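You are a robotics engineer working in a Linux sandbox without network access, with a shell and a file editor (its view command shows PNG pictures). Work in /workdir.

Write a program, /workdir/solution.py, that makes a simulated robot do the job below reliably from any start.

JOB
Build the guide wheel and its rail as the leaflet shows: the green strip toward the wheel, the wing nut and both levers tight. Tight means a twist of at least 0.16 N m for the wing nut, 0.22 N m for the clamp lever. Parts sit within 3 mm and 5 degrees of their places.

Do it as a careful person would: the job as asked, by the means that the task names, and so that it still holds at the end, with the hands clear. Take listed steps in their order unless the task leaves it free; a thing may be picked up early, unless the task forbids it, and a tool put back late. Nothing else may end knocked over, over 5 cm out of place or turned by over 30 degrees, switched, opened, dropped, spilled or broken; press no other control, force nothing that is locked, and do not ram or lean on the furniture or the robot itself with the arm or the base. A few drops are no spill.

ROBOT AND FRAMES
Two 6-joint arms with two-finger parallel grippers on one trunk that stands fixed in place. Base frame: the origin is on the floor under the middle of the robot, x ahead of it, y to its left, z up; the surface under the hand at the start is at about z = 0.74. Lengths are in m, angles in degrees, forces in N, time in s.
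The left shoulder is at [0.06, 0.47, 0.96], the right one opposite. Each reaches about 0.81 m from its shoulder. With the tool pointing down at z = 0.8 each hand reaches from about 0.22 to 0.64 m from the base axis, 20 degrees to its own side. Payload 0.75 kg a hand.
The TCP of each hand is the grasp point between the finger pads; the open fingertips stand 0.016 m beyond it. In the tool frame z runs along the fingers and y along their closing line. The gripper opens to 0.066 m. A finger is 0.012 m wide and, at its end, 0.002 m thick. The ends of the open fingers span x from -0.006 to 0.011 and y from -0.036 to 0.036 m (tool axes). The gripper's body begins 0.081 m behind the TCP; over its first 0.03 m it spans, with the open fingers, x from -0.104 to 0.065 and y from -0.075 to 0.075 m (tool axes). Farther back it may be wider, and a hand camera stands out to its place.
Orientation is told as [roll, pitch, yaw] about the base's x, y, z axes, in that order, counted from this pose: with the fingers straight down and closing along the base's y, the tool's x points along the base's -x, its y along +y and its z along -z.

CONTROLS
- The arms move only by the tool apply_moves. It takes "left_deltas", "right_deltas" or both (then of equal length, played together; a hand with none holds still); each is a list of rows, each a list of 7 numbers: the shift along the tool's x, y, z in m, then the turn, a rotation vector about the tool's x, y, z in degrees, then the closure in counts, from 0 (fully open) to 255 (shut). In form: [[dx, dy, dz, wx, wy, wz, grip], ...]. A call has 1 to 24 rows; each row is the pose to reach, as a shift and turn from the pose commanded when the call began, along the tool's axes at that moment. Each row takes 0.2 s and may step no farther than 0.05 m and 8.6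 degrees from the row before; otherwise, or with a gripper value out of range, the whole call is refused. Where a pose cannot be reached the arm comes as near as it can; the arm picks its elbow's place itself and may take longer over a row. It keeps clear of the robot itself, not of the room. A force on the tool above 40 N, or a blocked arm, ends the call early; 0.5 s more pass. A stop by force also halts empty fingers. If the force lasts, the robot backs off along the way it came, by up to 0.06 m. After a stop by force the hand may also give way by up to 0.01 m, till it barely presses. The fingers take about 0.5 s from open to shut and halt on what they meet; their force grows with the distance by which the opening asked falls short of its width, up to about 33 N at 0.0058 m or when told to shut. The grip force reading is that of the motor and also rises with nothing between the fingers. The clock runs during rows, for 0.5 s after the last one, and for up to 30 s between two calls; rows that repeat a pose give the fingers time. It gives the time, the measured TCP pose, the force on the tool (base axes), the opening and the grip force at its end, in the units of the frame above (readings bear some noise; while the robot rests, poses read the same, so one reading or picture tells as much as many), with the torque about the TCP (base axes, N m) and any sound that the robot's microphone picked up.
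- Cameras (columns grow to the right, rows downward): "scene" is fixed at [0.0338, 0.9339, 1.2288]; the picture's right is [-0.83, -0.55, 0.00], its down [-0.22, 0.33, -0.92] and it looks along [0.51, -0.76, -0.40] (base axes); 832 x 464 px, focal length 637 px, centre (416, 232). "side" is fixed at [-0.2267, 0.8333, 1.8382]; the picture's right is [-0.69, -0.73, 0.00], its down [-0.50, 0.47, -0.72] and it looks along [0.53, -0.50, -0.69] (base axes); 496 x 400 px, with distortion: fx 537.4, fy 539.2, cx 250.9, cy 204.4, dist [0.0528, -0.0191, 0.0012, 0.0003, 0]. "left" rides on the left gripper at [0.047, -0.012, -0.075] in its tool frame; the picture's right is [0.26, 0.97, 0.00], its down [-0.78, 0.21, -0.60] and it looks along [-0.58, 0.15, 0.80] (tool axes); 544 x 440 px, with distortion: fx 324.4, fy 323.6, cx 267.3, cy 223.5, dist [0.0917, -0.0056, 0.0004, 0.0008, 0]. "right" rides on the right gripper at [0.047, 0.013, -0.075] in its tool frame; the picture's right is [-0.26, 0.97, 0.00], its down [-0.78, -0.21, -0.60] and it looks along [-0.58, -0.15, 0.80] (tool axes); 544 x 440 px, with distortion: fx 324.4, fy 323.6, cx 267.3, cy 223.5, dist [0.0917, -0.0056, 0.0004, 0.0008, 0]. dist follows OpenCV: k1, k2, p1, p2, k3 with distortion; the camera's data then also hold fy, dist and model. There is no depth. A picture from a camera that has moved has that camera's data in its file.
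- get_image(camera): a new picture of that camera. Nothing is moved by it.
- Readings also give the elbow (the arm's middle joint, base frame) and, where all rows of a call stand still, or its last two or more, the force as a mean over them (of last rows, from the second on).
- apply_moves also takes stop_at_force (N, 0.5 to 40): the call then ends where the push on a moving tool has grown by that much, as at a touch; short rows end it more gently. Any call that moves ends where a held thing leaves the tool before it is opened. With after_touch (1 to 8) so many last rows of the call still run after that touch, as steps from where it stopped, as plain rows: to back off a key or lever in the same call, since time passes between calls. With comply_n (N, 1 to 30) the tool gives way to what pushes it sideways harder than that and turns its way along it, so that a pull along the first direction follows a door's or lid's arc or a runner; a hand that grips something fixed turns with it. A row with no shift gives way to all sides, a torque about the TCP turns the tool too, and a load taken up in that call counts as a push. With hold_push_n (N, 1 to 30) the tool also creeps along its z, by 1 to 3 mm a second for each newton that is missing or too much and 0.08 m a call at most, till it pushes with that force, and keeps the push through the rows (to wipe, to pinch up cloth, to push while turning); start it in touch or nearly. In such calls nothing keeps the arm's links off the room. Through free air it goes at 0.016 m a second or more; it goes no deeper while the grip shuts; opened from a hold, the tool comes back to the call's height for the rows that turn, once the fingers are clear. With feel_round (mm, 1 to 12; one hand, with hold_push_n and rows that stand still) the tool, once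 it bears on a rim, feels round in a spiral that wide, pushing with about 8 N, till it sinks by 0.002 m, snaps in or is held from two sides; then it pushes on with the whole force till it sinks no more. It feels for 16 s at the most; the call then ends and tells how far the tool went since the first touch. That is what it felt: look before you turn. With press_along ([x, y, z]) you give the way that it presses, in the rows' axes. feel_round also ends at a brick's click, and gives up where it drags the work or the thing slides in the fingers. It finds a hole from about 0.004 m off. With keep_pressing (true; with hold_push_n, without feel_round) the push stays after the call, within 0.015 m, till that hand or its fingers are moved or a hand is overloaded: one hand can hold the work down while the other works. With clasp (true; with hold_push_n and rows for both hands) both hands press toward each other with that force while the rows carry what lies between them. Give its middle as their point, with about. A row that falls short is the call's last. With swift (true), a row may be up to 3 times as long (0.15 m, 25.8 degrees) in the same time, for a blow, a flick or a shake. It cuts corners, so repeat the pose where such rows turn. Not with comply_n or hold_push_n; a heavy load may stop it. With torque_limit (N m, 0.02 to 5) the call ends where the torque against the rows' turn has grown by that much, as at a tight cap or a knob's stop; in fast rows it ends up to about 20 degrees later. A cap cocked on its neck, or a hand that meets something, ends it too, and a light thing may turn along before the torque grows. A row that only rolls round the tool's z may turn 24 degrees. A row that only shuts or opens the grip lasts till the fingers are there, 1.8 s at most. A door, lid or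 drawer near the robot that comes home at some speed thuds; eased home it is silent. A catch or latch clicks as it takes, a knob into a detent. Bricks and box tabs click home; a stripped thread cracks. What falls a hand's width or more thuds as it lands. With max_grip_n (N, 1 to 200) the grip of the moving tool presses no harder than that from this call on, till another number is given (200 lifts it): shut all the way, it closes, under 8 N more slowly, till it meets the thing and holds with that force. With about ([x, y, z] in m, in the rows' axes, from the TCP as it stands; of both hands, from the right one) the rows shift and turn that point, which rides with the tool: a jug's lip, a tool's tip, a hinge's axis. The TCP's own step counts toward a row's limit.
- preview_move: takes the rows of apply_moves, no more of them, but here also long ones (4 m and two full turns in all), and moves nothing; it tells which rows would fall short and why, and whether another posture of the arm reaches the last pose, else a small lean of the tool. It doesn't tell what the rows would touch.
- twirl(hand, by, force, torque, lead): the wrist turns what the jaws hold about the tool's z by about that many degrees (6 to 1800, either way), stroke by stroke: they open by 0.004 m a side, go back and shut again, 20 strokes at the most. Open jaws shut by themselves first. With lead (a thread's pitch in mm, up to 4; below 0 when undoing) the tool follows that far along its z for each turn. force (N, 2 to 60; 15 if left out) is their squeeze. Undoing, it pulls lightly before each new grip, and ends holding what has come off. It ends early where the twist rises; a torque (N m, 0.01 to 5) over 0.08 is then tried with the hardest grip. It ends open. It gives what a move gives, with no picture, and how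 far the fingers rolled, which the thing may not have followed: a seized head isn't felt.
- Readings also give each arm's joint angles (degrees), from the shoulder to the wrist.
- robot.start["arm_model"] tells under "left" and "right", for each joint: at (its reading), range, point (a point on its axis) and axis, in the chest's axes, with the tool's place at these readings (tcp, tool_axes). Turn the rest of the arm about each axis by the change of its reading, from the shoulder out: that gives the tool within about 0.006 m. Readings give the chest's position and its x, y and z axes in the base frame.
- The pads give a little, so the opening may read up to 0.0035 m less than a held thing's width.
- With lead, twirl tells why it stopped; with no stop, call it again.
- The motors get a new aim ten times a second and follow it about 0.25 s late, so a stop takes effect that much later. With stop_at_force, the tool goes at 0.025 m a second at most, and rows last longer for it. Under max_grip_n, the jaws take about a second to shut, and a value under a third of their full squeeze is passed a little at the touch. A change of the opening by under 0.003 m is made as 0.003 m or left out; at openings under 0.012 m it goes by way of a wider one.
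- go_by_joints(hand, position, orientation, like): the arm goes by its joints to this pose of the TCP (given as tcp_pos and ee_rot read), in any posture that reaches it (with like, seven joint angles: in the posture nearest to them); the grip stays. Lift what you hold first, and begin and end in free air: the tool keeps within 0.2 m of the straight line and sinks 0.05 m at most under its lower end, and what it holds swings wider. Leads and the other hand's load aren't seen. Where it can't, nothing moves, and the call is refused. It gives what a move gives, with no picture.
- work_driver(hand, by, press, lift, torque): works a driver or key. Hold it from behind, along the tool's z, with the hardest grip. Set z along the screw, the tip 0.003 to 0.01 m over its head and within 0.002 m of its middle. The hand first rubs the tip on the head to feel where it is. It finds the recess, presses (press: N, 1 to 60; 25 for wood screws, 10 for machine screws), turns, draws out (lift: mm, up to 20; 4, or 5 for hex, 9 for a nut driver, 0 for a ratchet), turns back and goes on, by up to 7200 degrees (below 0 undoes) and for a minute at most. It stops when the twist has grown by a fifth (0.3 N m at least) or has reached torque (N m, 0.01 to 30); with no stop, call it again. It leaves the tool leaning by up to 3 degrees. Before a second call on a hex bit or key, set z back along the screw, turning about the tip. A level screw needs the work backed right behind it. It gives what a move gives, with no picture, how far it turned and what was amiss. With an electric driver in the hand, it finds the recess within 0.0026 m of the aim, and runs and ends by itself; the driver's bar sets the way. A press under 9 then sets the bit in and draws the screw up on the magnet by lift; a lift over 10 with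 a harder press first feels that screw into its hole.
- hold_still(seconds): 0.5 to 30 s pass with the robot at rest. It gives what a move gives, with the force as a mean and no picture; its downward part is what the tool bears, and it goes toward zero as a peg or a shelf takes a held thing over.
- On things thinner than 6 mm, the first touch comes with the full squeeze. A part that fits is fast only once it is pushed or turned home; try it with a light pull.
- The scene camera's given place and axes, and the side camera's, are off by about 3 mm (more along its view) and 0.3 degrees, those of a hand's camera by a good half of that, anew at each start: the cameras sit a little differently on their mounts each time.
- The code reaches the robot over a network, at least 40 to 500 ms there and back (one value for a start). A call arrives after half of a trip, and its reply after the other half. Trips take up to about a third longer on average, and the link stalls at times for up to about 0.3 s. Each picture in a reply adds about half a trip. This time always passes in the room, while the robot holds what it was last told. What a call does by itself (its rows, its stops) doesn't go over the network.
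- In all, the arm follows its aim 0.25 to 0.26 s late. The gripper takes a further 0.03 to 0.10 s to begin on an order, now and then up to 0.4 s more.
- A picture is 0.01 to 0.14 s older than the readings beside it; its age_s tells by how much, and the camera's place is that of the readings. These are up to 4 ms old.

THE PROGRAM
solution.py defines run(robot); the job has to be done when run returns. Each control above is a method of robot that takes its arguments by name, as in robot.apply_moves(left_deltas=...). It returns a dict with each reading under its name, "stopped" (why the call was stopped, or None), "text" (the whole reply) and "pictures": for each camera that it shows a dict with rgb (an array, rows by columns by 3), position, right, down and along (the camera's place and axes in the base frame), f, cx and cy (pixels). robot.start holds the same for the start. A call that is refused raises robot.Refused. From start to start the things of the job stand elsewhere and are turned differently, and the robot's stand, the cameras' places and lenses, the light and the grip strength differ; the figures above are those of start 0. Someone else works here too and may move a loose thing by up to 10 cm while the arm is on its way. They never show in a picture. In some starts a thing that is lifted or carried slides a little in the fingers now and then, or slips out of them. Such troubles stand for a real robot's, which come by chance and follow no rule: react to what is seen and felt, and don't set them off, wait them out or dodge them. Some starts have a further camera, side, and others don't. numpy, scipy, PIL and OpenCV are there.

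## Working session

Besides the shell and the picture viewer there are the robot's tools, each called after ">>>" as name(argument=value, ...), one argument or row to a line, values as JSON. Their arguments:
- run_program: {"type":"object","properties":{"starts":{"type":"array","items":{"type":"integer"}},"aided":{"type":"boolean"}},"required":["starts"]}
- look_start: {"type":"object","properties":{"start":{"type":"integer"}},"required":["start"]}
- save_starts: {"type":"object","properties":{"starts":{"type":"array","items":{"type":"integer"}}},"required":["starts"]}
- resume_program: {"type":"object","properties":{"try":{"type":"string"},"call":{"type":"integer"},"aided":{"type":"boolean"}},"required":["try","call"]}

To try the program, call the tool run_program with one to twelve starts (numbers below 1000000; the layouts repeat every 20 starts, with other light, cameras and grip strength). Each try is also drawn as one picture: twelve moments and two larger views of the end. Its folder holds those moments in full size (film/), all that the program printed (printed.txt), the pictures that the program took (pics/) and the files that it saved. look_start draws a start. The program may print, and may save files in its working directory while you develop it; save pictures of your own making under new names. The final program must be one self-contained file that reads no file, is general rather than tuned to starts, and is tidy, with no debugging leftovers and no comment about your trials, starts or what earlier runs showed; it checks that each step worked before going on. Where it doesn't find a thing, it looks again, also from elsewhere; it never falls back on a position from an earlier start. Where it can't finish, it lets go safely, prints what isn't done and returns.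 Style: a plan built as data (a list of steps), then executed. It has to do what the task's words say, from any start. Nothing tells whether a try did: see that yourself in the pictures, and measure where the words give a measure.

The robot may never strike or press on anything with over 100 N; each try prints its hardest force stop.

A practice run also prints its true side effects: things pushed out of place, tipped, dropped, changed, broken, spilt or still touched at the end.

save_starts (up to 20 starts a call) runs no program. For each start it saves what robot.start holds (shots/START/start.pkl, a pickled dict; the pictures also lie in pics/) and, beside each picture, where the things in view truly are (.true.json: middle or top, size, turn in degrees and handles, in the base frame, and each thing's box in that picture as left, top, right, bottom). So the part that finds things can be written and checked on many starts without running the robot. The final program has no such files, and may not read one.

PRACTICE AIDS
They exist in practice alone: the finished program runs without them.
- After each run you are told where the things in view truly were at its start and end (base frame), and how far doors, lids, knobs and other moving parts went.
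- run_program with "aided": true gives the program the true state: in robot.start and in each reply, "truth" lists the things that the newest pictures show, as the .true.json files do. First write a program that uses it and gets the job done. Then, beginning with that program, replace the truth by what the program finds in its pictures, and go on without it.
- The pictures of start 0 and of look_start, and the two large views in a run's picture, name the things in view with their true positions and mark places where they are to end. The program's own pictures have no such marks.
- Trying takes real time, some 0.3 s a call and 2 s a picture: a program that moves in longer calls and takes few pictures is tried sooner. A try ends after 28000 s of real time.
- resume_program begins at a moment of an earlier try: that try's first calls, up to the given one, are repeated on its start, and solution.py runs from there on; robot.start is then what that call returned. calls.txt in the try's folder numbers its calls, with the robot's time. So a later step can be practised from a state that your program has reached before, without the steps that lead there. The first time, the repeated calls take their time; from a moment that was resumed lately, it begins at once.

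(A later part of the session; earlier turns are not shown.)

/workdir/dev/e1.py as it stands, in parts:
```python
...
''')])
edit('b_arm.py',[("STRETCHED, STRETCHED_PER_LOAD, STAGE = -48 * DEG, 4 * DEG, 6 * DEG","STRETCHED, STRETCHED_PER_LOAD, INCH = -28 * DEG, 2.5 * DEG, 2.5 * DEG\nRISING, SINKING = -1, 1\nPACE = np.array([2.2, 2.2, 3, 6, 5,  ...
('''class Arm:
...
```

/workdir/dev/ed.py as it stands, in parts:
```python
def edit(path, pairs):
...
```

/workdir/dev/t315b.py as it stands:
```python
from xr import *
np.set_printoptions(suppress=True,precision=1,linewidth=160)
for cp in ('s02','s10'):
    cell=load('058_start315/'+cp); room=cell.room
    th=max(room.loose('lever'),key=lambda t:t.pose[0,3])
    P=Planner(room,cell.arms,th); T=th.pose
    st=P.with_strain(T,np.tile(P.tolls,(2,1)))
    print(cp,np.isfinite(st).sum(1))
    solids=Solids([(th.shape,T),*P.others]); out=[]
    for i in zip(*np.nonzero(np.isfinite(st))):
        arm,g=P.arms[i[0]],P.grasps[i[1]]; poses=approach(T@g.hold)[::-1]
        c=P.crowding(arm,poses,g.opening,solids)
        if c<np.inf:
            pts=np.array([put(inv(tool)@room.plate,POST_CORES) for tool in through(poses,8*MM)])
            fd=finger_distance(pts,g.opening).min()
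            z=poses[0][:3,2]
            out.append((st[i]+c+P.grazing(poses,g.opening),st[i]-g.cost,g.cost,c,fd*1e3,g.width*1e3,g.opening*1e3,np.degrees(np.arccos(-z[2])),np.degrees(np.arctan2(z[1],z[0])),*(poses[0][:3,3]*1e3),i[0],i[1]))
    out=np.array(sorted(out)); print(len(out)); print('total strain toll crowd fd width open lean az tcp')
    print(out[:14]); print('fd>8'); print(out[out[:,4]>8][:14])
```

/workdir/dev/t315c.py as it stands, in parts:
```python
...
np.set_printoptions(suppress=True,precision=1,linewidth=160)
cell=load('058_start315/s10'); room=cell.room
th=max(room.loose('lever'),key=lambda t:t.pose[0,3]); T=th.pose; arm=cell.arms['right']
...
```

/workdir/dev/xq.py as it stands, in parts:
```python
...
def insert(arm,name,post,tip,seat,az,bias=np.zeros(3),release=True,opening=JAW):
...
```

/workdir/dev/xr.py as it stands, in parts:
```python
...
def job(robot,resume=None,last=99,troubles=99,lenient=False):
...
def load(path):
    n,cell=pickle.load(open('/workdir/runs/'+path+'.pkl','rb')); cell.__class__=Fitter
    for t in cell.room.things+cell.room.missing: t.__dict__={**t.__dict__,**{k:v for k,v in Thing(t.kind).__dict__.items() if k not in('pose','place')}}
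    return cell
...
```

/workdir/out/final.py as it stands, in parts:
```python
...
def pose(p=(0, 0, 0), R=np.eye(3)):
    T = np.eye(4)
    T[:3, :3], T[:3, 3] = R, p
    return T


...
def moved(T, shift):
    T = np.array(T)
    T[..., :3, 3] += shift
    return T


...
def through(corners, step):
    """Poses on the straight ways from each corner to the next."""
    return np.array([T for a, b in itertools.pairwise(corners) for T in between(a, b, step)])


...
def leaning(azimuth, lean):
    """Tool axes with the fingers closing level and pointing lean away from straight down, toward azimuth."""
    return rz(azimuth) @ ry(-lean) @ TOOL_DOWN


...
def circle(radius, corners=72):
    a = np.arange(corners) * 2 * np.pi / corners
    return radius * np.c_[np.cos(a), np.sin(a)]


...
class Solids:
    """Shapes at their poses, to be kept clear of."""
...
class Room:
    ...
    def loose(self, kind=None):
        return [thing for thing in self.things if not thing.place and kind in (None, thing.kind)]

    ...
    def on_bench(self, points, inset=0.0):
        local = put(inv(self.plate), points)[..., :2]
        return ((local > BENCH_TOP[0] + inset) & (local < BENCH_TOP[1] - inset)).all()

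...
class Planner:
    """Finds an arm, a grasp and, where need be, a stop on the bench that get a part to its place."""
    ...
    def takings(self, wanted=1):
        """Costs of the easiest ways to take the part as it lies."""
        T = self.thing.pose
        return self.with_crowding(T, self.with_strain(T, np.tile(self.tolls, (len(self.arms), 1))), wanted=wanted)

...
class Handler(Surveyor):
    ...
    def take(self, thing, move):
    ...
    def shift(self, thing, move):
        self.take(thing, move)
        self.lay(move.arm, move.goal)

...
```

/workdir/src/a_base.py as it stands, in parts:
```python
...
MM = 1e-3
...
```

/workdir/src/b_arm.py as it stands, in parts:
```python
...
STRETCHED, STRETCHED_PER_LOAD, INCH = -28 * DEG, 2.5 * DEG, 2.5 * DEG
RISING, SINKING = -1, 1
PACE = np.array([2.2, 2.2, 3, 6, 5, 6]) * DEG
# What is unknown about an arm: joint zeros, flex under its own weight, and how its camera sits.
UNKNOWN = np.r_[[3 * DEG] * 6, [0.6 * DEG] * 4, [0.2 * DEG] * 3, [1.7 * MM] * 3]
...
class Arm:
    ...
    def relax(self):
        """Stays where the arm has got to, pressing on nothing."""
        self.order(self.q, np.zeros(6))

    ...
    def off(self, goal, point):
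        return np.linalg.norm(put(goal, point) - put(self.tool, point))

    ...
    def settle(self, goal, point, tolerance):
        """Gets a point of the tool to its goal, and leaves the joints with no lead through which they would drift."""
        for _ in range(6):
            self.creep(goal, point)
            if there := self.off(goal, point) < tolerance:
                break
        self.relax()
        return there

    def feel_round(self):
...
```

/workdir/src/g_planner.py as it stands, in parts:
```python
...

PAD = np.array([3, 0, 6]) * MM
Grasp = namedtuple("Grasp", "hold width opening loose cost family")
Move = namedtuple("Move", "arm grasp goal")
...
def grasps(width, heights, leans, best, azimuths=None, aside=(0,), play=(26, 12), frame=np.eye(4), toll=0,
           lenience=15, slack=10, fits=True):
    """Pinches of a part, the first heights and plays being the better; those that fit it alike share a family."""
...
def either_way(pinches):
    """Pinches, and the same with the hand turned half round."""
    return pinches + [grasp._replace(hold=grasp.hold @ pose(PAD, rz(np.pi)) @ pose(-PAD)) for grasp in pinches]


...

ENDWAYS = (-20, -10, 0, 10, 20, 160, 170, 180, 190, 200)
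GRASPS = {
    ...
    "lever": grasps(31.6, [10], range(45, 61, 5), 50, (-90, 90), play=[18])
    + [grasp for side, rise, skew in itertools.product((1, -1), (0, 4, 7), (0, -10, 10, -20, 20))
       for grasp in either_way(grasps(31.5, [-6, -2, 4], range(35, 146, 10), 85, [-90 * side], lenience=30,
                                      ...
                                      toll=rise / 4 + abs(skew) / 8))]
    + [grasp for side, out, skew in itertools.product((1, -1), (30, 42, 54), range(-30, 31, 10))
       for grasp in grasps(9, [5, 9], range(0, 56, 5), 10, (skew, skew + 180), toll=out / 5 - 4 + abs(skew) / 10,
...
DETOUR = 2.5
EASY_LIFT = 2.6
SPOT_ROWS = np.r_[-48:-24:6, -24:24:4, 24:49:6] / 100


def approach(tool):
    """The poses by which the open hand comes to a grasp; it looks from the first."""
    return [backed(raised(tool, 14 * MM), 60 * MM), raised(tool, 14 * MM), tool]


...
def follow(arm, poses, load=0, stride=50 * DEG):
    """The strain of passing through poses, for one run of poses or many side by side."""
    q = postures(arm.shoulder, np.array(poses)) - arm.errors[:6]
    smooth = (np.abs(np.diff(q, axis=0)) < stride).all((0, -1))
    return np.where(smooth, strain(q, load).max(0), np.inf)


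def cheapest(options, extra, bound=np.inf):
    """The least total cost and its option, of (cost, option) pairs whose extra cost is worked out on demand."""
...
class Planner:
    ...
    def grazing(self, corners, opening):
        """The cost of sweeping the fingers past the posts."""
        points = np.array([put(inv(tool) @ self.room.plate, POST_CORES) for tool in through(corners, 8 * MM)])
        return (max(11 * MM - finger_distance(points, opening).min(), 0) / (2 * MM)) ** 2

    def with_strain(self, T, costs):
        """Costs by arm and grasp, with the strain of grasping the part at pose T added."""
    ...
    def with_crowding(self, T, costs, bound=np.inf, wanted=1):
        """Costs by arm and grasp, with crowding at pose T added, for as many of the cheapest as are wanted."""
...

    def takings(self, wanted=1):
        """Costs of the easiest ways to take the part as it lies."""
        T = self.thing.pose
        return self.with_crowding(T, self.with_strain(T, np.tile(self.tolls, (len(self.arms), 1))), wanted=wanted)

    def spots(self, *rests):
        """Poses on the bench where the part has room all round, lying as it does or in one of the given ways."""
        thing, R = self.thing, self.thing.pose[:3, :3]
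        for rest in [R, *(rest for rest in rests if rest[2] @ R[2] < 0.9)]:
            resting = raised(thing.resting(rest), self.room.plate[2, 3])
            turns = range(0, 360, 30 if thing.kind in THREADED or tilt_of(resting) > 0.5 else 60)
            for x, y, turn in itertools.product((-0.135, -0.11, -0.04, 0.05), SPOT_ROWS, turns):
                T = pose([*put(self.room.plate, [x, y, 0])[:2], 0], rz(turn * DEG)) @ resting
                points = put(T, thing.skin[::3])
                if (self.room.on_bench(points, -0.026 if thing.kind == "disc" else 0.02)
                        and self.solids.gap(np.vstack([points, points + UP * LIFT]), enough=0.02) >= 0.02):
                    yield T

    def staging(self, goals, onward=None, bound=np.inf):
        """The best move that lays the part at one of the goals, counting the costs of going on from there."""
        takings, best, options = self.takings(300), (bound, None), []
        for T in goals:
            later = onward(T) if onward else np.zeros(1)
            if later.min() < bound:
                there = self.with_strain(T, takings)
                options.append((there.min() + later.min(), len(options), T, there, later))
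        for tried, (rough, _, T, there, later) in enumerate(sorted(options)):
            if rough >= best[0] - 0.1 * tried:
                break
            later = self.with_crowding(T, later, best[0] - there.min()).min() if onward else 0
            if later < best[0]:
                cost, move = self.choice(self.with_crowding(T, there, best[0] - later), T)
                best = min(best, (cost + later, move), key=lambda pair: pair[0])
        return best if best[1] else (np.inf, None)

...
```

```bash
cd /workdir/dev && cat ed.py && cat stub.py && cat > p1.py <<'EOF'
from ed import edit
edit('/workdir/src/g_planner.py',[
('''ENDWAYS = (''','''def hub_grasps(heights, leans, skews, toll=0):
    """Pinches across the hub of a lever that lies on either side."""
    return [grasp for side, rise, skew in itertools.product((1, -1), (0, 4, 7), skews)
            for grasp in grasps(31.5, heights, leans, 85, [-90 * side], lenience=30, fits=False,
                                play=[room + abs(skew) / 5 for room in (24, 11, 7)], toll=toll + rise / 4 + abs(skew) / 8,
                                frame=pose([0, side * rise * MM, 16 * MM], ry(skew * DEG)))]


ENDWAYS = ('''),
(('''    + [grasp for side, rise, skew in itertools.product((1, -1), (0, 4, 7), (0, -10, 10, -20, 20))''','''    + [grasp for side, out, skew'''),
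'''    + either_way(hub_grasps([-6, -2, 4], range(35, 146, 10), (0, -10, 10, -20, 20)))
    + hub_grasps([-11], range(25, 51, 5), (0, -4, 4, -8, 8), toll=4)
'''),
])
EOF
python3 p1.py; grep -n -A8 '"lever": grasps' ../src/g_planner.py; python3 t315b.py | sed -n 1,34p
```

```text
def edit(path, pairs):
    path='/workdir/src/'+path if '/' not in path else path
    s=open(path).read()
    for old,new in pairs:
        if isinstance(old,tuple):
            a=s.index(old[0]); b=s.index(old[1],a) if old[1] else len(s); s=s[:a]+new+s[b:]
        else:
            assert s.count(old)==1,(path,old,s.count(old)); s=s.replace(old,new)
    open(path,'w').write(s)
import sys; sys.path.insert(0,'/workdir/dev')
from xr import *
def run(robot): job(robot,troubles=12)
64:    "lever": grasps(31.6, [10], range(45, 61, 5), 50, (-90, 90), play=[18])
65-    + either_way(hub_grasps([-6, -2, 4], range(35, 146, 10), (0, -10, 10, -20, 20)))
66-    + hub_grasps([-11], range(25, 51, 5), (0, -4, 4, -8, 8), toll=4)
67-    + [grasp for side, out, skew in itertools.product((1, -1), (30, 42, 54), range(-30, 31, 10))
68-       for grasp in grasps(9, [5, 9], range(0, 56, 5), 10, (skew, skew + 180), toll=out / 5 - 4 + abs(skew) / 10,
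69-                           play=[room + abs(skew) / 4 for room in (20, 8)], fits=False,
70-                           frame=pose(np.array([out, 0, 38.5]) * MM, rx(-side * np.pi / 2)))],
71-}
72-WEIGHTS = {"disc": 5.0, "tyre": 2.0, "hub": 1.0, "sleeve": 1.0, "rail": 3.3}
s02 [  2 270]
10
total strain toll crowd fd width open lean az tcp
[[ 165.1    3.3    7.2   23.9  -11.9   31.5   46.5   33.6   36.   638.   -77.3  767.5    1.  4673. ]
 [ 173.1    3.6    6.5   27.3  -12.3   31.5   46.5   33.6   36.   638.2  -77.6  764.5    1.  4133. ]
 [ 176.     1.3    9.2   26.2  -12.6   31.5   40.5   51.7   52.6  643.2  -72.8  767.     1.   727. ]
 [ 188.3    0.7    9.4   23.5  -13.9   31.5   42.5   43.3   39.8  640.2  -74.1  770.4    1.  1446. ]
 [ 192.3    0.7    8.7   21.   -14.4   31.5   42.5   43.3   39.8  640.5  -74.4  767.5    1.   906. ]
 [ 192.8    3.3    8.4   28.2  -13.7   31.5   42.5   33.6   36.   638.   -77.3  767.5    1.  4685. ]
 [ 204.1    1.6    6.4   24.3  -15.2   31.5   40.5   41.9   50.   641.9  -75.8  763.7    1.   150. ]
 [ 210.3    1.4    7.4   25.7  -15.5   31.5   40.5   41.9   50.   641.6  -75.3  767.7    1.   690. ]
 [ 210.9    3.5   11.2   26.9  -15.    31.5   42.5   53.1   42.4  642.2  -71.9  769.9    1.  1483. ]
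 [ 217.8    3.5   10.5   28.9  -15.5   31.5   42.5   53.1   42.4  642.5  -72.3  766.9    1.   943. ]]
fd>8
[]
s10 [  2 270]
10
total strain toll crowd fd width open lean az tcp
[[ 165.1    3.3    7.2   23.9  -11.9   31.5   46.5   33.6   36.   638.   -77.3  767.5    1.  4673. ]
 [ 173.1    3.6    6.5   27.3  -12.3   31.5   46.5   33.6   36.   638.2  -77.6  764.5    1.  4133. ]
 [ 176.     1.3    9.2   26.2  -12.6   31.5   40.5   51.7   52.6  643.2  -72.8  767.     1.   727. ]
 [ 188.3    0.7    9.4   23.5  -13.9   31.5   42.5   43.3   39.8  640.2  -74.1  770.4    1.  1446. ]
 [ 192.3    0.7    8.7   21.   -14.4   31.5   42.5   43.3   39.8  640.5  -74.4  767.5    1.   906. ]
 [ 192.8    3.3    8.4   28.2  -13.7   31.5   42.5   33.6   36.   638.   -77.3  767.5    1.  4685. ]
 [ 204.1    1.6    6.4   24.3  -15.2   31.5   40.5   41.9   50.   641.9  -75.8  763.7    1.   150. ]
 [ 210.3    1.4    7.4   25.7  -15.5   31.5   40.5   41.9   50.   641.6  -75.3  767.7    1.   690. ]
 [ 210.9    3.5   11.2   26.9  -15.    31.5   42.5   53.1   42.4  642.2  -71.9  769.9    1.  1483. ]
 [ 217.8    3.5   10.5   28.9  -15.5   31.5   42.5   53.1   42.4  642.5  -72.3  766.9    1.   943. ]]
fd>8
[]
```

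```bash
cd /workdir/dev && sed -i 's/hub_grasps(\[-11\], range(25, 51, 5), (0, -4, 4, -8, 8), toll=4)/hub_grasps([-11], range(130, 156, 5), (0, -4, 4, -8, 8), toll=2)/' ../src/g_planner.py; python3 t315b.py | sed -n '/s10/,$p'
```

```text
s10 [  2 447]
24
total strain toll crowd fd width open lean az tcp
[[  20.6    4.    10.6    2.7    7.3   31.5   39.3   54.8   68.1  641.5  -82.4  767.8    1.  6630. ]
 [  20.7    4.     9.4    1.8    6.3   31.5   43.3   54.8   68.1  641.5  -82.4  767.8    1.  6624. ]
 [  21.7    3.6   10.1    1.8    6.    31.5   43.3   54.8   68.1  641.2  -82.   770.8    1.  6714. ]
 [  21.8    3.6   11.3    2.6    6.9   31.5   39.3   54.8   68.1  641.2  -82.   770.8    1.  6720. ]
 [  25.3    4.4    8.9    3.6    5.2   31.5   39.3   49.8   67.2  641.9  -82.4  764.1    1.  6539. ]
 [  32.4    3.9    9.9    8.7    4.7   31.5   39.3   49.8   67.2  641.6  -81.9  768.     1.  6629. ]
 [  37.2    2.3   10.1   13.     4.1   31.5   38.5   55.3   63.9  640.5  -82.1  767.7    1.  6594. ]
 [  37.3    4.4    7.7   14.6    4.5   31.5   43.3   49.8   67.2  641.9  -82.4  764.1    1.  6533. ]
 [  38.9    3.5   10.7   13.9    4.4   31.5   39.3   49.8   67.2  641.3  -81.5  771.     1.  6719. ]
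 [  41.9    2.3    8.9   16.5    3.5   31.5   42.5   55.3   63.9  640.5  -82.1  767.7    1.  6588. ]
 [  43.3    2.    10.8   17.7    3.8   31.5   38.5   55.3   63.9  640.3  -81.7  770.6    1.  6684. ]
 [  46.1    3.9    8.7   21.8    4.1   31.5   43.3   49.8   67.2  641.6  -81.9  768.     1.  6623. ]
 [  48.8    2.     9.6   20.3    2.8   31.5   42.5   55.3   63.9  640.3  -81.7  770.6    1.  6678. ]
 [  54.6    3.5    9.4   27.2    3.4   31.5   43.3   49.8   67.2  641.3  -81.5  771.     1.  6713. ]]
fd>8
[]
```

```bash
cd /workdir/dev && grep -h "^PLAN" ../runs/05[0-8]_*/log.txt ../runs/04[5-9]_*/log.txt | awk '{print $4, $2}' | sort -gr | head -30 | tr '\n' ';'; echo; cat > t315d.py <<'EOF'
from xr import *
import glob,re
seen={}
for f in sorted(glob.glob('/workdir/runs/0[45]*_start*/s10.pkl')):
    r=f.split('/')[-2]; seen[int(r.split('start')[1])%20]=r
for l,r in sorted(seen.items()):
  for cp in ('s01','s10'):
    try: cell=load(r+'/'+cp)
    except Exception as e: print(l,r,cp,'no',str(e)[:40]); continue
    out=[]
    for th in cell.room.loose():
        P=Planner(cell.room,cell.arms,th,cell.room.loose()); c=P.takings().min()
        if c>9: out.append('%s %.0f'%(th.kind,c))
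    print(l,r,cp,out)
EOF
python3 t315d.py; sed -n 95,198p ../src/i_survey.py
```

```text
inf lever;inf lever;inf lever;inf lever;inf lever;inf lever;inf hub;inf hub;inf hub;inf hub;inf hub;14.9 lever;13.6 lever;13.5 lever;13.4 lever;13.2 lever;12.1 lever;11.5 lever;10.6 lever;10.2 lever;10.0 lever;9.4 lever;8.7 sleeve;8.6 sleeve;8.6 lever;8.5 lever;8.4 lever;7.8 lever;7.8 lever;7.7 lever;
0 058_start300 s01 []
0 058_start300 s10 []
1 058_start301 s01 []
1 058_start301 s10 []
2 058_start302 s01 []
2 058_start302 s10 []
3 051_start203 s01 []
3 051_start203 s10 []
4 058_start304 s01 []
4 058_start304 s10 []
5 051_start205 s01 []
5 051_start205 s10 []
6 058_start306 s01 []
6 058_start306 s10 []
7 051_start207 s01 []
7 051_start207 s10 []
8 058_start308 s01 []
8 058_start308 s10 []
9 058_start309 s01 []
9 058_start309 s10 []
10 051_start210 s01 []
10 051_start210 s10 []
11 051_start211 s01 []
11 051_start211 s10 []
12 058_start312 s01 []
12 058_start312 s10 []
13 051_start213 s01 []
13 051_start213 s10 []
14 051_start214 s01 []
14 051_start214 s10 []
15 058_start315 s01 ['lever 17']
15 058_start315 s10 ['lever 17']
16 058_start316 s01 []
16 058_start316 s10 []
17 058_start317 s01 []
17 058_start317 s10 []
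18 051_start218 s01 ['lever 42']
18 051_start218 s10 []
19 058_start319 s01 []
19 058_start319 s10 []
                raise Trouble(f"the {arm.side} hand has not seen enough of the base plate")

    def fit(self, shot, thing, guess, doubt, search, start=None):
        others = [(FIXTURES, self.room.plate), *self.room.parts(thing)]
        return Fit(shot, thing.shape, guess, doubt, search, others, start)

    def fit_lying(self, shot, thing, guess, turn, shift, search):
        """Fits a loose part near a guess; it counts as lying level unless it matches far better when it leans."""
        def fit_round(T, doubt):
            fits = [self.fit(shot, thing, T, doubt, search)]
            if 0.17 < fits[0].score < 0.5:
                fits += [self.fit(shot, thing, moved(T, [*aside, 0]), doubt, search) for aside in circle(8 * MM, 5)]
            return max(fits, key=lambda fit: fit.support)

        level = fit_round(thing.levelled(guess), spread([0.3, 0.3, turn], shift))
        tilted = fit_round(guess, spread(turn, shift)) if level.score < 0.55 else level
        return tilted if tilted.support > 1.25 * level.support else level

    def grid(self, height, around=None, radius=np.inf):
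        """Points at a height over the bench and the plate, everywhere or round a point."""
        middle = np.zeros(2) if around is None else put(inv(self.room.plate), around)[:2]
        xs, ys = (np.arange(max(low, at - radius), min(high, at + radius), CELL) for low, high, at in zip(*BENCH_TOP, middle))
        points = np.dstack([*np.meshgrid(xs, ys, indexing="ij"), np.zeros((len(xs), len(ys)))])
        on_plate = PLATE[0].distance(points.reshape(-1, 3)).reshape(len(xs), -1, 1) <= 0
        return put(self.room.plate, points + UP * (height + PLATE[0].high * on_plate))

    def likely_poses(self, shots, thing, rest, look):
        """Merits and rough poses of the patches on the bench that are most like a part that lies in a certain way."""
        grid, merits = self.grid(look.height * MM), 0
        turned = [thing.resting(rz(turn * DEG) @ rest) for turn in look.turns]
        for colour, prisms in look.colours.items():
            evidence = chart(shots, grid, [colour], self.room.contents(thing)[0 if colour in ("pale", "grey") else 1:])
            merits += np.array([cv2.filter2D(evidence, -1, stencil(thing.shape[prisms], T), borderType=cv2.BORDER_CONSTANT)
                                for T in turned]) / len(look.colours)
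        merits *= (np.abs(grid[..., :2]) < FARTHEST).all(-1)
        for _ in range(3):
            k, i, j = np.unravel_index(merits.argmax(), merits.shape)
            if merits[k, i, j] > LIKELY:
                yield merits[k, i, j], pose(grid[i, j] - UP * look.height * MM, self.room.plate[:3, :3]) @ turned[k]
            merits[:, np.linalg.norm(grid - grid[i, j], axis=-1) < 0.03] = 0

    def confirm(self, shots, thing, guess):
        """How well a part's edges match the pictures that show it best, and its pose there."""
        def worth(shot):
            ray = shot.camera[:3, 3] - guess[:3, 3]
            return shot.colours(shot.project(put(guess, thing.skin))[None])[1].mean() ** 3 * ray[2] / (ray @ ray)

        fits = [self.fit_lying(shot, thing, guess, 6, [3, 3, 1], 4) for shot in sorted(shots, key=worth)[-2:]]
        best = max(fits, key=lambda fit: fit.support)
        return sum(fit.support for fit in fits) / max(sum(fit.count for fit in fits), 12), best.pose

    def seek(self, shots, thing, least):
        """The pose of a part in pictures, if it is there; other ways of lying are tried unless the usual one is plain."""
        best = least, None
        for rest in RESTS[thing.kind]:
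            usual = rest is RESTS[thing.kind][0]
            for merit, guess in self.likely_poses(shots, thing, rest, LOOKS[thing.kind] if usual else tumbled(thing, rest)):
                if np.sqrt(merit) > best[0]:
                    score, T = self.confirm(shots, thing, guess)
                    self.note_find(thing, merit, score, T)  # DEV
                    best = max(best, (np.sqrt(merit) * score, T), key=lambda pair: pair[0])
            if usual and best[0] > PLAIN:
                break
        return best[1]

    def find(self, shots, least=SURE):
        """Looks for the missing parts in pictures, and tells whether none is missing any more."""
        for thing in [thing for thing in self.room.missing if shots]:
            if (T := self.seek(shots, thing, least)) is not None:
                if thing.kind in REVERSIBLE and T[:3, 2] @ (self.nearest_arm(T[:3, 3]).shoulder - T[:3, 3]) < 0:
                    T = T @ pose(2 * thing.centre, ry(np.pi))
                thing.pose = T
                self.room.gain(thing)
        return not self.room.missing

    def survey(self):
        """Finds all loose parts anew, looking a second time from elsewhere if need be."""
        self.room.lose(*self.room.loose())
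        shots = []
        for offset, roll, least in (((0, 0), 0, SURE), ((0.06, 0.07), 30, FAIR)):
            for arm in self.arms.values():
                targets = put(self.room.plate, np.c_[np.add(PATCHES, offset), np.zeros(len(PATCHES))] * [1, arm.sign, 1])
                shots += self.views(arm, targets, 0.4, -10, 0, roll)
            if self.find(shots, least):
                break
        self.room.fresh = True

    def relocate(self, thing):
        """Looks for a part round where it was, and else all over the bench."""
        around = thing.middle * [1, 1, 0] + UP * BENCH
        self.room.lose(thing)
        targets = around + np.array([[-0.08, 0.05, 0], [-0.08, -0.05, 0], [0.04, 0, 0]])
        if not self.find(self.views(self.nearest_arm(around), targets, 0.36, -10)):
            self.survey()

    def glance(self, arm, point):
        """Makes sure that nothing lies round a point on the bench but what is known."""
        if not self.room.fresh:
            shots = self.views(arm, [point * [1, 1, 0] + UP * BENCH], 0.36, -10)
            strange = chart(shots, self.grid(15 * MM, point, 0.13), COLOURS, self.room.contents())
            self.note_glance(shots, strange)  # DEV
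            if cv2.blur(strange, (5, 5)).max() > 0.7:
                self.survey()
                raise Trouble("something has been moved")
```

```bash
cd /workdir/dev && sed -e "s#for cp in ('s02','s10')#for cp in ('s02',)#; s#058_start315#051_start218#; s#th=max.*#th=max(room.loose('lever'),key=lambda t:Planner(room,cell.arms,t).takings().min()); print(th.pose[:3,3]*1e3,yaw_of(th.pose)/DEG,room.plate[:3,3]*1e3)#" t315b.py > t218.py; python3 t218.py; ./st 051_start218 3 0 70 'TROUBLE|come_to|settle|see|STEP|jaws'; grep -c TROUBLE ../runs/*start*18/log.txt ../runs/*start38/log.txt ../runs/*start58/log.txt ../runs/*start[79]8/log.txt
```

```text
[ 642.4 -116.6  756.8] 159.06057768681328 [479.1 -10.2 739.1]
s02 [  0 527]
40
total strain toll crowd fd width open lean az tcp
[[  42.4    3.7   12.2   15.1    4.3    9.    24.5   43.3    1.6  626.4  -68.6  766.5    1.  7695. ]
 [  44.7    3.1   15.6   25.5    9.5    9.    24.5   38.4    0.1  604.6  -60.   765.9    1.  9037. ]
 [  55.9    4.    11.6   24.     3.     9.    24.5   43.3    1.6  626.3  -69.2  762.5    1.  7647. ]
 [  57.7    2.8    7.2   23.2    1.1   31.5   46.5   29.1   41.9  643.8 -105.3  769.1    1.  1433. ]
 [  60.2    2.9   11.3   26.4    2.1   31.5   39.3   52.8   72.1  644.1 -114.1  769.2    1.  6720. ]
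 [  63.2    4.1   10.    23.6    0.9   31.5   39.3   42.8   71.8  644.4 -113.1  769.6    1.  6718. ]
 [  71.     3.     6.5   27.7   -0.6   31.5   46.5   29.1   41.9  643.8 -105.7  766.1    1.   893. ]
 [  71.     2.9   10.1   28.5    0.1   31.5   43.3   52.8   72.1  644.1 -114.1  769.2    1.  6714. ]
 [  75.1    4.1    8.8   25.6   -1.1   31.5   43.3   42.8   71.8  644.4 -113.1  769.6    1.  6712. ]
 [  88.8    1.3   10.2   28.2   -3.    31.5   38.5   47.9   67.5  643.3 -113.3  769.4    1.  6683. ]
 [ 150.2    3.     5.8   28.4  -10.3   31.5   42.5   47.9   67.5  646.4 -105.9  761.3    1.    67. ]
 [ 151.7    0.6    5.8   19.1  -11.5   31.5   57.5   38.3   55.5  644.2 -107.   769.1    1.  1206. ]
 [ 155.3    0.7    5.    21.5  -11.6   31.5   57.5   38.3   55.5  644.2 -107.4  766.1    1.   666. ]
 [ 155.8    1.3    8.2   26.6  -10.9   31.5   43.3   38.    62.3  642.9 -111.9  769.7    1.  6693. ]]
fd>8
[[  44.7    3.1   15.6   25.5    9.5    9.    24.5   38.4    0.1  604.6  -60.   765.9    1.  9037. ]]
STEP 3 make way for the wheel cpu 36
 see 5 s45 lying lever 0.58/81 [1.4 0.9 1.4] [1.8 -0.8 -1.4] at [644.3 -117.4 755.4] yaw 160
jaws r n253 t299 tcp [566. -59.2 825.2] err [-1.2 0.9 -1.7] [-0.2 0.1 0.2] F [-2.1, -1.7, 2.3] w252 
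come_to r n254 t301 tcp [606. -61.3 781.5] err [0.9 0.7 1.] [0.1 -0.1 0.1] F [-15.5, -16.2, 3.9] w252 
 see 6 s46 lying lever 0.59/84 [2.4 2.4 0.9] [1.4 -1.2 -0.] at [645.6 -118.6 755.4] yaw 161
come_to r n257 t304 tcp [605.7 -66.3 774.9] err [-0.4 -2. -2.5] [-0.2 0.1 -0.2] F [17.5, 16.4, -7.2] w252 
settle r n258 t304 tcp [607. -64.4 772.4] err [0.8 -0.1 2.] [0.1 -0. -0.2] F [-14.3, -14.1, 4.3] w252 
jaws r n259 t306 tcp [607.8 -63.4 772.] err [1.6 0.9 1.6] [0.2 -0.2 -0.2] F [-3.8, -3.6, 3.5] w079 
 see 7 s47 hold lever 0.45/20 [0. -1.6 26.3] [21.2 22.6 1.8] at [665.6 -96.4 784.9] yaw -173 #42 of [3 1 3 1 2 2 2 0 2 3 9 2 4 2 1 1 2 1 2 0 1 1 1 1 1 0 1 1 2 1 1 1 
 see 8 s48 hold lever 0.31/41 [19.2 3.2 -1.8] [-1. 2.5 -15.7] at [428.8 -461.1 769.] yaw 94 #4 of [8 6 8 7 13 6 6 4 5 6]
jaws r n270 t328 tcp [468.5 -402.2 764.6] err [0.1 0.1 0.1] [0. -0. -0.] F [-3.7, -1.8, 1.2] w191 part [411.4 -443.1 16.6]
jaws r n272 t332 tcp [486.5 -355.7 810.9] err [-0.3 -0.7 0.4] [0. -0.1 -0.2] F [-1.3, -0.9, 0.0] w659 
 see 9 s49 lying lever 0.40/77 [-4.3 0.2 9.3] [1.8 -8.4 -1.4] at [413. -451.5 756.8] yaw 78
STEP 4 put the disc on the axle cpu 45
 see 10 s51 lying disc 0.80/211 [-0.1 -0.1 0.8] [0.5 -0.1 0.1] at [439.9 320.2 739.2] yaw 1
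jaws l n289 t352 tcp [429.8 291.7 849.8] err [0.2 -0.1 -0.] [-0.1 -0. -0.1] F [0.5, 0.8, 4.0] w58 
come_to l n290 t354 tcp [440.3 318.9 798.3] err [0.5 -1.1 0.4] [-0.1 -0.1 -0.5] F [2.5, -2.6, 4.7] w58 
 see 11 s52 lying disc 0.72/241 [-0.1 -0. 0.4] [-0.1 -0.2 0.4] at [439.8 320. 739.6] yaw 2
come_to l n293 t356 tcp [439.1 320.7 790.8] err [-0.6 0.9 -0.6] [0.4 -0. -0.3] F [-7.9, 5.4, 4.1] w58 
settle l n294 t357 tcp [439. 320.9 783.4] err [-0.7 1.1 -0.9] [0.5 0.1 -0.1] F [-8.2, 5.4, 5.1] w58 
jaws l n295 t359 tcp [439.9 320.3 783.2] err [0.2 0.4 -1.1] [0.2 -0. -0.1] F [-6.3, 3.9, 3.4] w317 
 see 12 s53 hold disc 0.64/195 [0. 0. -0.2] [-0.2 0. -0.7] at [439.9 320.3 767.8] yaw 2
 see 13 s54 hold disc 0.59/194 [0. 0. 0.] [-0.1 0.1 -0.] at [480.5 -12.8 897.7] yaw -120
jaws l n316 t393 tcp [480.7 -11.5 821.4] err [0.2 -0.2 0.1] [-0. -0.1 -0.1] F [0.0, -0.8, -1.7] w418 part [481.3 -12. 37.1]
jaws l n318 t397 tcp [458. 13.8 884.7] err [-2.3 1.1 -1.7] [0.5 0.4 -0.] F [5.0, -7.3, -6.2] w659 
 see 14 s55 post disc 0.75/197 [0.1 0.3 -3.4] [-0.1 -0. -0.1] at [479. -10.3 777.] yaw -123
../runs/036_start18/log.txt:0
../runs/051_start218/log.txt:1
../runs/047_start58/log.txt:4grep: ../runs/*start38/log.txt: No such file or directory
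grep: ../runs/*start[79]8/log.txt: No such file or directory
```

```bash
cd /workdir/dev && cat > p2.py <<'EOF'
from ed import edit
edit('g_planner.py',[
('''EASY_LIFT = 2.6
''','''EASY_LIFT = 2.6
NUDGE = 40 * MM
'''),
('''    def takings(self, wanted=1):
        """Costs of the easiest ways to take the part as it lies."""
        T = self.thing.pose
        return self.with_crowding(T, self.with_strain(T, np.tile(self.tolls, (len(self.arms), 1))), wanted=wanted)
''','''    def takings(self, shift=0, bound=np.inf, wanted=1):
        """Costs of the easiest ways to take the part as it lies, or as it would lie after a shift."""
        T = moved(self.thing.pose, shift)
        return self.with_crowding(T, self.with_strain(T, np.tile(self.tolls, (len(self.arms), 1))), bound, wanted)

    def pushes(self, arm, way):
        """Strains and runs of poses by which the shut fingers push the part along a level direction."""
        points = put(self.thing.pose, self.thing.skin)
        middle = points.mean(0)
        rear = ((points - middle)[np.abs((points - middle) @ np.cross(UP, way)) < 8 * MM] @ way).min()
        runs = []
        for gap, height, azimuth, lean in itertools.product((12, 20), (6, 14), range(0, 360, 10), range(0, 56, 11)):
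            tip = [*(middle + way * (rear - gap * MM))[:2], points[:, 2].min() + height * MM]
            tool = pose(tip, leaning(azimuth * DEG, lean * DEG)) @ pose(-FINGERTIP)
            runs.append([*approach(tool), moved(tool, way * (NUDGE + (gap - 6) * MM))])
        return zip(follow(arm, np.swapaxes(runs, 0, 1)), runs)

    def nudging(self, bound):
        """The arm and the run of poses for the push that leaves the part easiest to take."""
        def crowding(arm, run):
            return (self.crowding(arm, run[:3], 0, standing) + self.crowding(arm, through(run[2:], 15 * MM), 0, self.solids)
                    + self.grazing(run, 0))

        best, standing = (bound, None), Solids([(self.thing.shape, self.thing.pose), *self.others])
        points = put(self.thing.pose, self.thing.skin)
        for way in np.c_[circle(1, 12), np.zeros(12)]:
            swept_points = np.vstack([points + way * NUDGE * share for share in (0.5, 1, 1.3)])
            if self.room.on_bench(swept_points, 0.02) and self.solids.gap(swept_points) > min(self.solids.gap(points), 0) - MM:
                later = self.takings(way * NUDGE, best[0]).min()
                for arm in self.arms if later < best[0] else []:
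                    cost, run = cheapest(self.pushes(arm, way), functools.partial(crowding, arm), best[0] - later)
                    best = (cost + later, (arm, run)) if run else best
        return best[1]
'''),
('takings, best, options = self.takings(300)','takings, best, options = self.takings(wanted=300)'),
('''PAD = np.array([3, 0, 6]) * MM
''','''PAD, FINGERTIP = np.array([[3, 0, 6], [3, 0, 16]]) * MM
'''),
])
EOF
python3 p2.py; grep -n "FINGERTIP\|def fingertip\|def circle\|def moved\|def through" -A2 ../src/*.py | head -50
cat > t315e.py <<'EOF'
from xr import *
np.set_printoptions(suppress=True,precision=1,linewidth=160)
for r in ('058_start315/s10','051_start218/s02'):
    cell=load(r); room=cell.room
    th=max(room.loose('lever'),key=lambda t:t.pose[0,3])
    P=Planner(room,cell.arms,th); t0=time.process_time()
    print(r,P.takings().min())
    points=put(th.pose,th.skin); standing=Solids([(th.shape,th.pose),*P.others])
    for way in np.c_[circle(1,12),np.zeros(12)]:
        sw=np.vstack([points+way*NUDGE*s for s in (.5,1,1.3)]); arm=cell.arms['right']
        f=lambda run: P.crowding(arm,run[:3],0,standing)+P.crowding(arm,through(run[2:],15*MM),0,P.solids)+P.grazing(run,0)
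        c,run=cheapest(P.pushes(arm,way),f,60)
        print(round(np.degrees(np.arctan2(way[1],way[0]))),room.on_bench(sw,.02),'gap %.1f/%.1f'%(P.solids.gap(sw)*1e3,P.solids.gap(points)*1e3),'later %.1f'%P.takings(way*NUDGE,60).min(),'push %.1f'%c,
          run and (put(run[2],FINGERTIP)*1e3,'lean %.0f az %.0f'%(np.degrees(np.arccos(-run[2][2,2])),np.degrees(np.arctan2(run[2][1,2],run[2][0,2]))),'%.1f'%follow(arm,run)))
    t0=time.process_time(); n=P.nudging(40); print(n and put(n[1][2],FINGERTIP)*1e3,time.process_time()-t0)
EOF
python3 t315e.py
```

```text
../src/a_base.py:67:def moved(T, shift):
../src/a_base.py-68-    T = np.array(T)
../src/a_base.py-69-    T[..., :3, 3] += shift
--
../src/a_base.py:104:def through(corners, step):
../src/a_base.py-105-    """Poses on the straight ways from each corner to the next."""
../src/a_base.py-106-    return np.array([T for a, b in itertools.pairwise(corners) for T in between(a, b, step)])
--
../src/c_vision.py:73:def circle(radius, corners=72):
../src/c_vision.py-74-    a = np.arange(corners) * 2 * np.pi / corners
../src/c_vision.py-75-    return radius * np.c_[np.cos(a), np.sin(a)]
--
../src/g_planner.py:6:PAD, FINGERTIP = np.array([[3, 0, 6], [3, 0, 16]]) * MM
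../src/g_planner.py-7-Grasp = namedtuple("Grasp", "hold width opening loose cost family")
../src/g_planner.py-8-Move = namedtuple("Move", "arm grasp goal")
--
../src/g_planner.py:202:            tool = pose(tip, leaning(azimuth * DEG, lean * DEG)) @ pose(-FINGERTIP)
../src/g_planner.py-203-            runs.append([*approach(tool), moved(tool, way * (NUDGE + (gap - 6) * MM))])
../src/g_planner.py-204-        return zip(follow(arm, np.swapaxes(runs, 0, 1)), runs)
--
../src/l_screws.py:19:def fingertip(crank):
../src/l_screws.py-20-    """The point between the shut fingers that is kept level with a lever's handle."""
../src/l_screws.py-21-    return np.array([3.5 * MM, 0, 15.9 * MM - crank.depth])
058_start315/s10 20.632061765224147
0 True gap -11.2/-3.1 later inf push 60.0 None
30 True gap -6.3/-3.1 later inf push 60.0 None
60 True gap -3.1/-3.1 later inf push 25.3 (array([621.4, -99.4, 754.8]), 'lean 55 az 60', '2.9')
90 True gap -3.1/-3.1 later inf push 18.6 (array([ 646.4, -110.2,  754.8]), 'lean 55 az 60', '2.3')
120 True gap -4.6/-3.1 later 11.6 push 60.0 None
150 True gap -5.0/-3.1 later 7.0 push 60.0 None
180 True gap -5.0/-3.1 later 7.1 push 60.0 None
-150 True gap -5.0/-3.1 later 13.1 push 60.0 None
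-120 True gap -4.6/-3.1 later 6.5 push 60.0 None
-90 True gap -3.1/-3.1 later 5.4 push 60.0 None
-60 True gap -3.1/-3.1 later 5.8 push 60.0 None
-30 True gap -0.0/-3.1 later 10.6 push 60.0 None
None 2.6932404180000002
051_start218/s02 42.38615781160425
0 True gap 4.3/-5.0 later inf push 60.0 None
30 True gap 1.6/-5.0 later inf push 60.0 None
60 True gap -3.9/-5.0 later inf push 60.0 None
90 True gap -5.0/-5.0 later 41.1 push 11.2 (array([ 647.7, -142.3,  752. ]), 'lean 55 az 70', '3.8')
120 True gap -5.0/-5.0 later 11.9 push 60.0 None
150 True gap -5.0/-5.0 later 5.0 push 60.0 None
180 True gap -5.0/-5.0 later 4.2 push 60.0 None
-150 True gap -5.0/-5.0 later 7.7 push 60.0 None
-120 True gap -5.0/-5.0 later 8.9 push 60.0 None
-90 True gap -5.0/-5.0 later 4.6 push 60.0 None
-60 True gap -3.9/-5.0 later 5.8 push 60.0 None
-30 True gap 1.6/-5.0 later 9.8 push 56.9 (array([587.9, -53.6, 752. ]), 'lean 33 az 10', '2.1')
None 6.738512149999998
```

```bash
cd /workdir/dev && cat > p3.py <<'EOF'
from ed import edit
edit('g_planner.py',[
(('''        middle = points.mean(0)
        rear''','''        return zip(follow(arm, np.swapaxes'''),
'''        across, runs = np.cross(UP, way), []
        for aside in (0, -8, 8, -16, 16):
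            middle = points.mean(0) + across * aside * MM
            rear = ((points - middle)[np.abs((points - middle) @ across) < 6 * MM] @ way).min(initial=0)
            for gap, height, azimuth, lean in itertools.product((10, 18), (6, 14), range(-90, 91, 10), range(0, 56, 11)):
                tip = [*(middle + way * (rear - gap * MM))[:2], points[:, 2].min() + height * MM]
                tool = pose(tip, leaning(azimuth * DEG, lean * DEG)) @ pose(-FINGERTIP)
                runs.append([*approach(tool), moved(tool, way * (NUDGE + (gap - 6) * MM))])
'''),
])
EOF
python3 p3.py; python3 t315e.py
```

```text
058_start315/s10 20.632061765224147
0 True gap -11.2/-3.1 later inf push 60.0 None
30 True gap -6.3/-3.1 later inf push 7.0 (array([620.8, -89.3, 754.8]), 'lean 44 az 50', '2.7')
60 True gap -3.1/-3.1 later inf push 12.5 (array([ 629.7, -101. ,  754.8]), 'lean 55 az 60', '4.1')
90 True gap -3.1/-3.1 later inf push 12.1 (array([ 654.4, -108.5,  754.8]), 'lean 55 az 60', '3.7')
120 True gap -4.6/-3.1 later 11.6 push 9.9 (array([ 654.6, -102.1,  754.8]), 'lean 55 az 70', '4.2')
150 True gap -5.0/-3.1 later 7.0 push 60.0 None
180 True gap -5.0/-3.1 later 7.1 push 60.0 None
-150 True gap -5.0/-3.1 later 13.1 push 60.0 None
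-120 True gap -4.6/-3.1 later 6.5 push 60.0 None
-90 True gap -3.1/-3.1 later 5.4 push 60.0 None
-60 True gap -3.1/-3.1 later 5.8 push 60.0 None
-30 True gap -0.0/-3.1 later 10.6 push 60.0 None
None 5.164044246
051_start218/s02 42.38615781160425
0 True gap 4.3/-5.0 later inf push 60.0 None
30 True gap 1.6/-5.0 later inf push 14.6 (array([ 622.1, -121.4,  752. ]), 'lean 55 az 60', '1.5')
60 True gap -3.9/-5.0 later inf push 60.0 None
90 True gap -5.0/-5.0 later 41.1 push 13.2 (array([ 647.7, -139.6,  752. ]), 'lean 55 az 70', '3.8')
120 True gap -5.0/-5.0 later 11.9 push 23.6 (array([ 663. , -130.6,  752. ]), 'lean 55 az 70', '3.7')
150 True gap -5.0/-5.0 later 5.0 push 60.0 None
180 True gap -5.0/-5.0 later 4.2 push 60.0 None
-150 True gap -5.0/-5.0 later 7.7 push 60.0 None
-120 True gap -5.0/-5.0 later 8.9 push 60.0 None
-90 True gap -5.0/-5.0 later 4.6 push 60.0 None
-60 True gap -3.9/-5.0 later 5.8 push 60.0 None
-30 True gap 1.6/-5.0 later 9.8 push 20.7 (array([586.8, -62.2, 752. ]), 'lean 44 az 0', '0.6')
[586.8 -62.2 752. ] 15.287992705999997
```

```bash
cd /workdir/dev && cat > p4.py <<'EOF'
from ed import edit
edit('g_planner.py',[
('''NUDGE = 40 * MM
''',''),
(('''    def takings(self, shift=0''','''    def spots('''),
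'''    def takings(self, wanted=1):
        """Costs of the easiest ways to take the part as it lies."""
        T = self.thing.pose
        return self.with_crowding(T, self.with_strain(T, np.tile(self.tolls, (len(self.arms), 1))), wanted=wanted)

'''),
('''PAD, FINGERTIP = np.array([[3, 0, 6], [3, 0, 16]]) * MM
''','''PAD = np.array([3, 0, 6]) * MM
'''),
])
edit('b_arm.py',[
('''            if there := self.off(goal, point) < tolerance:
                break
        self.relax()
        return there
''','''            if not tolerance < self.off(goal, point) < BLOCKED:
                break
        there = self.off(goal, point) <= tolerance
        self.relax()
        return there
'''),
('''RISING, SINKING = -1, 1
''','''RISING, SINKING = -1, 1
BLOCKED = 15 * MM
'''),
])
EOF
python3 p4.py; grep -h "^settle" ../runs/058_*/log.txt ../runs/05[1-7]_*/log.txt | python3 -c "
import sys,re,numpy as np
v=[np.linalg.norm([float(x) for x in re.search(r'err \[([^\]]*)\]',l).group(1).split()]) for l in sys.stdin]
print(len(v),np.percentile(v,[50,90,99]).round(1),np.sort(v)[::-1][:40].round())"; grep -n "settle(" ../src/*.py
cat > ../solution.py <<'EOF'
import sys; sys.path.insert(0,'/workdir/dev')
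from xr import *
def run(robot): job(robot,resume='058_start315/s10',last=11,troubles=4)
EOF
```

```text
1538 [ 1.9  5.9 19.9] [41. 40. 40. 39. 34. 32. 25. 23. 23. 22. 21. 21. 21. 20. 20. 20. 20. 19.
 18. 17. 17. 16. 16. 16. 16. 16. 16. 16. 16. 15. 14. 13. 12. 12. 12. 11.
 11. 11. 11. 10.]
../src/b_arm.py:218:    def settle(self, goal, point, tolerance):
../src/j_handling.py:78:        if not arm.settle(tool, PAD, 2.7 * MM):
../src/l_screws.py:87:            arm.settle(fork(lean), PAD, 2 * MM)
../src/l_screws.py:121:        arm.settle(goal, fingertip(crank), 2 * MM)
../src/l_screws.py:163:        arm.settle(way[0], PAD, 2 * MM)
```

>>> resume_program(
  try="058_start315",
  call=775,
)

```text
start 315: the program ran to its end; ended at 1229 s after 86 calls; force stops 0; side effects: none; picture: runs/059_start315/film.png
truly, at the start (base frame, m): bronze bush middle [0.373, -0.23, 0.747], turned 175.0 degrees; wheel disc middle [0.424, 0.345, 0.765], turned -90.0 degrees; wheel tyre middle [0.611, 0.269, 0.758], turned 44.0 degrees; wheel hub middle [0.537, 0.534, 0.759], turned 80.0 degrees; ball bearing middle [0.585, -0.259, 0.748], turned -52.0 degrees; black spacer middle [0.682, 0.412, 0.746], turned -147.0 degrees; guide rail middle [0.466, -0.16, 0.748], turned -6.0 degrees; post sleeve middle [0.37, 0.05, 0.761], turned 17.0 degrees; post sleeve middle [0.453, -0.42, 0.761], turned 161.0 degrees; wing nut middle [0.463, 0.203, 0.752], turned 179.0 degrees; clamp lever middle [0.629, -0.053, 0.757], turned 156.0 degrees; clamp lever middle [0.541, -0.381, 0.752], turned 70.0 degrees
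truly, at the end (base frame, m): bronze bush middle [0.48, 0.04, 0.771], turned 95.0 degrees; wheel disc middle [0.48, 0.04, 0.803], turned -79.0 degrees; wheel tyre middle [0.48, 0.04, 0.799], turned 66.0 degrees; wheel hub middle [0.48, 0.04, 0.816], turned 12.0 degrees; ball bearing middle [0.48, 0.04, 0.836], turned -25.0 degrees; black spacer middle [0.48, 0.04, 0.85], turned 174.0 degrees; guide rail middle [0.466, -0.16, 0.748], turned -6.0 degrees; post sleeve middle [0.37, 0.05, 0.761], turned 17.0 degrees; post sleeve middle [0.453, -0.42, 0.761], turned 161.0 degrees; wing nut middle [0.48, 0.04, 0.869], turned -64.0 degrees; clamp lever middle [0.437, -0.262, 0.752], turned -145.0 degrees; clamp lever middle [0.541, -0.381, 0.752], turned 70.0 degrees
make way for the rail: the right arm cannot reach a pose
done
```

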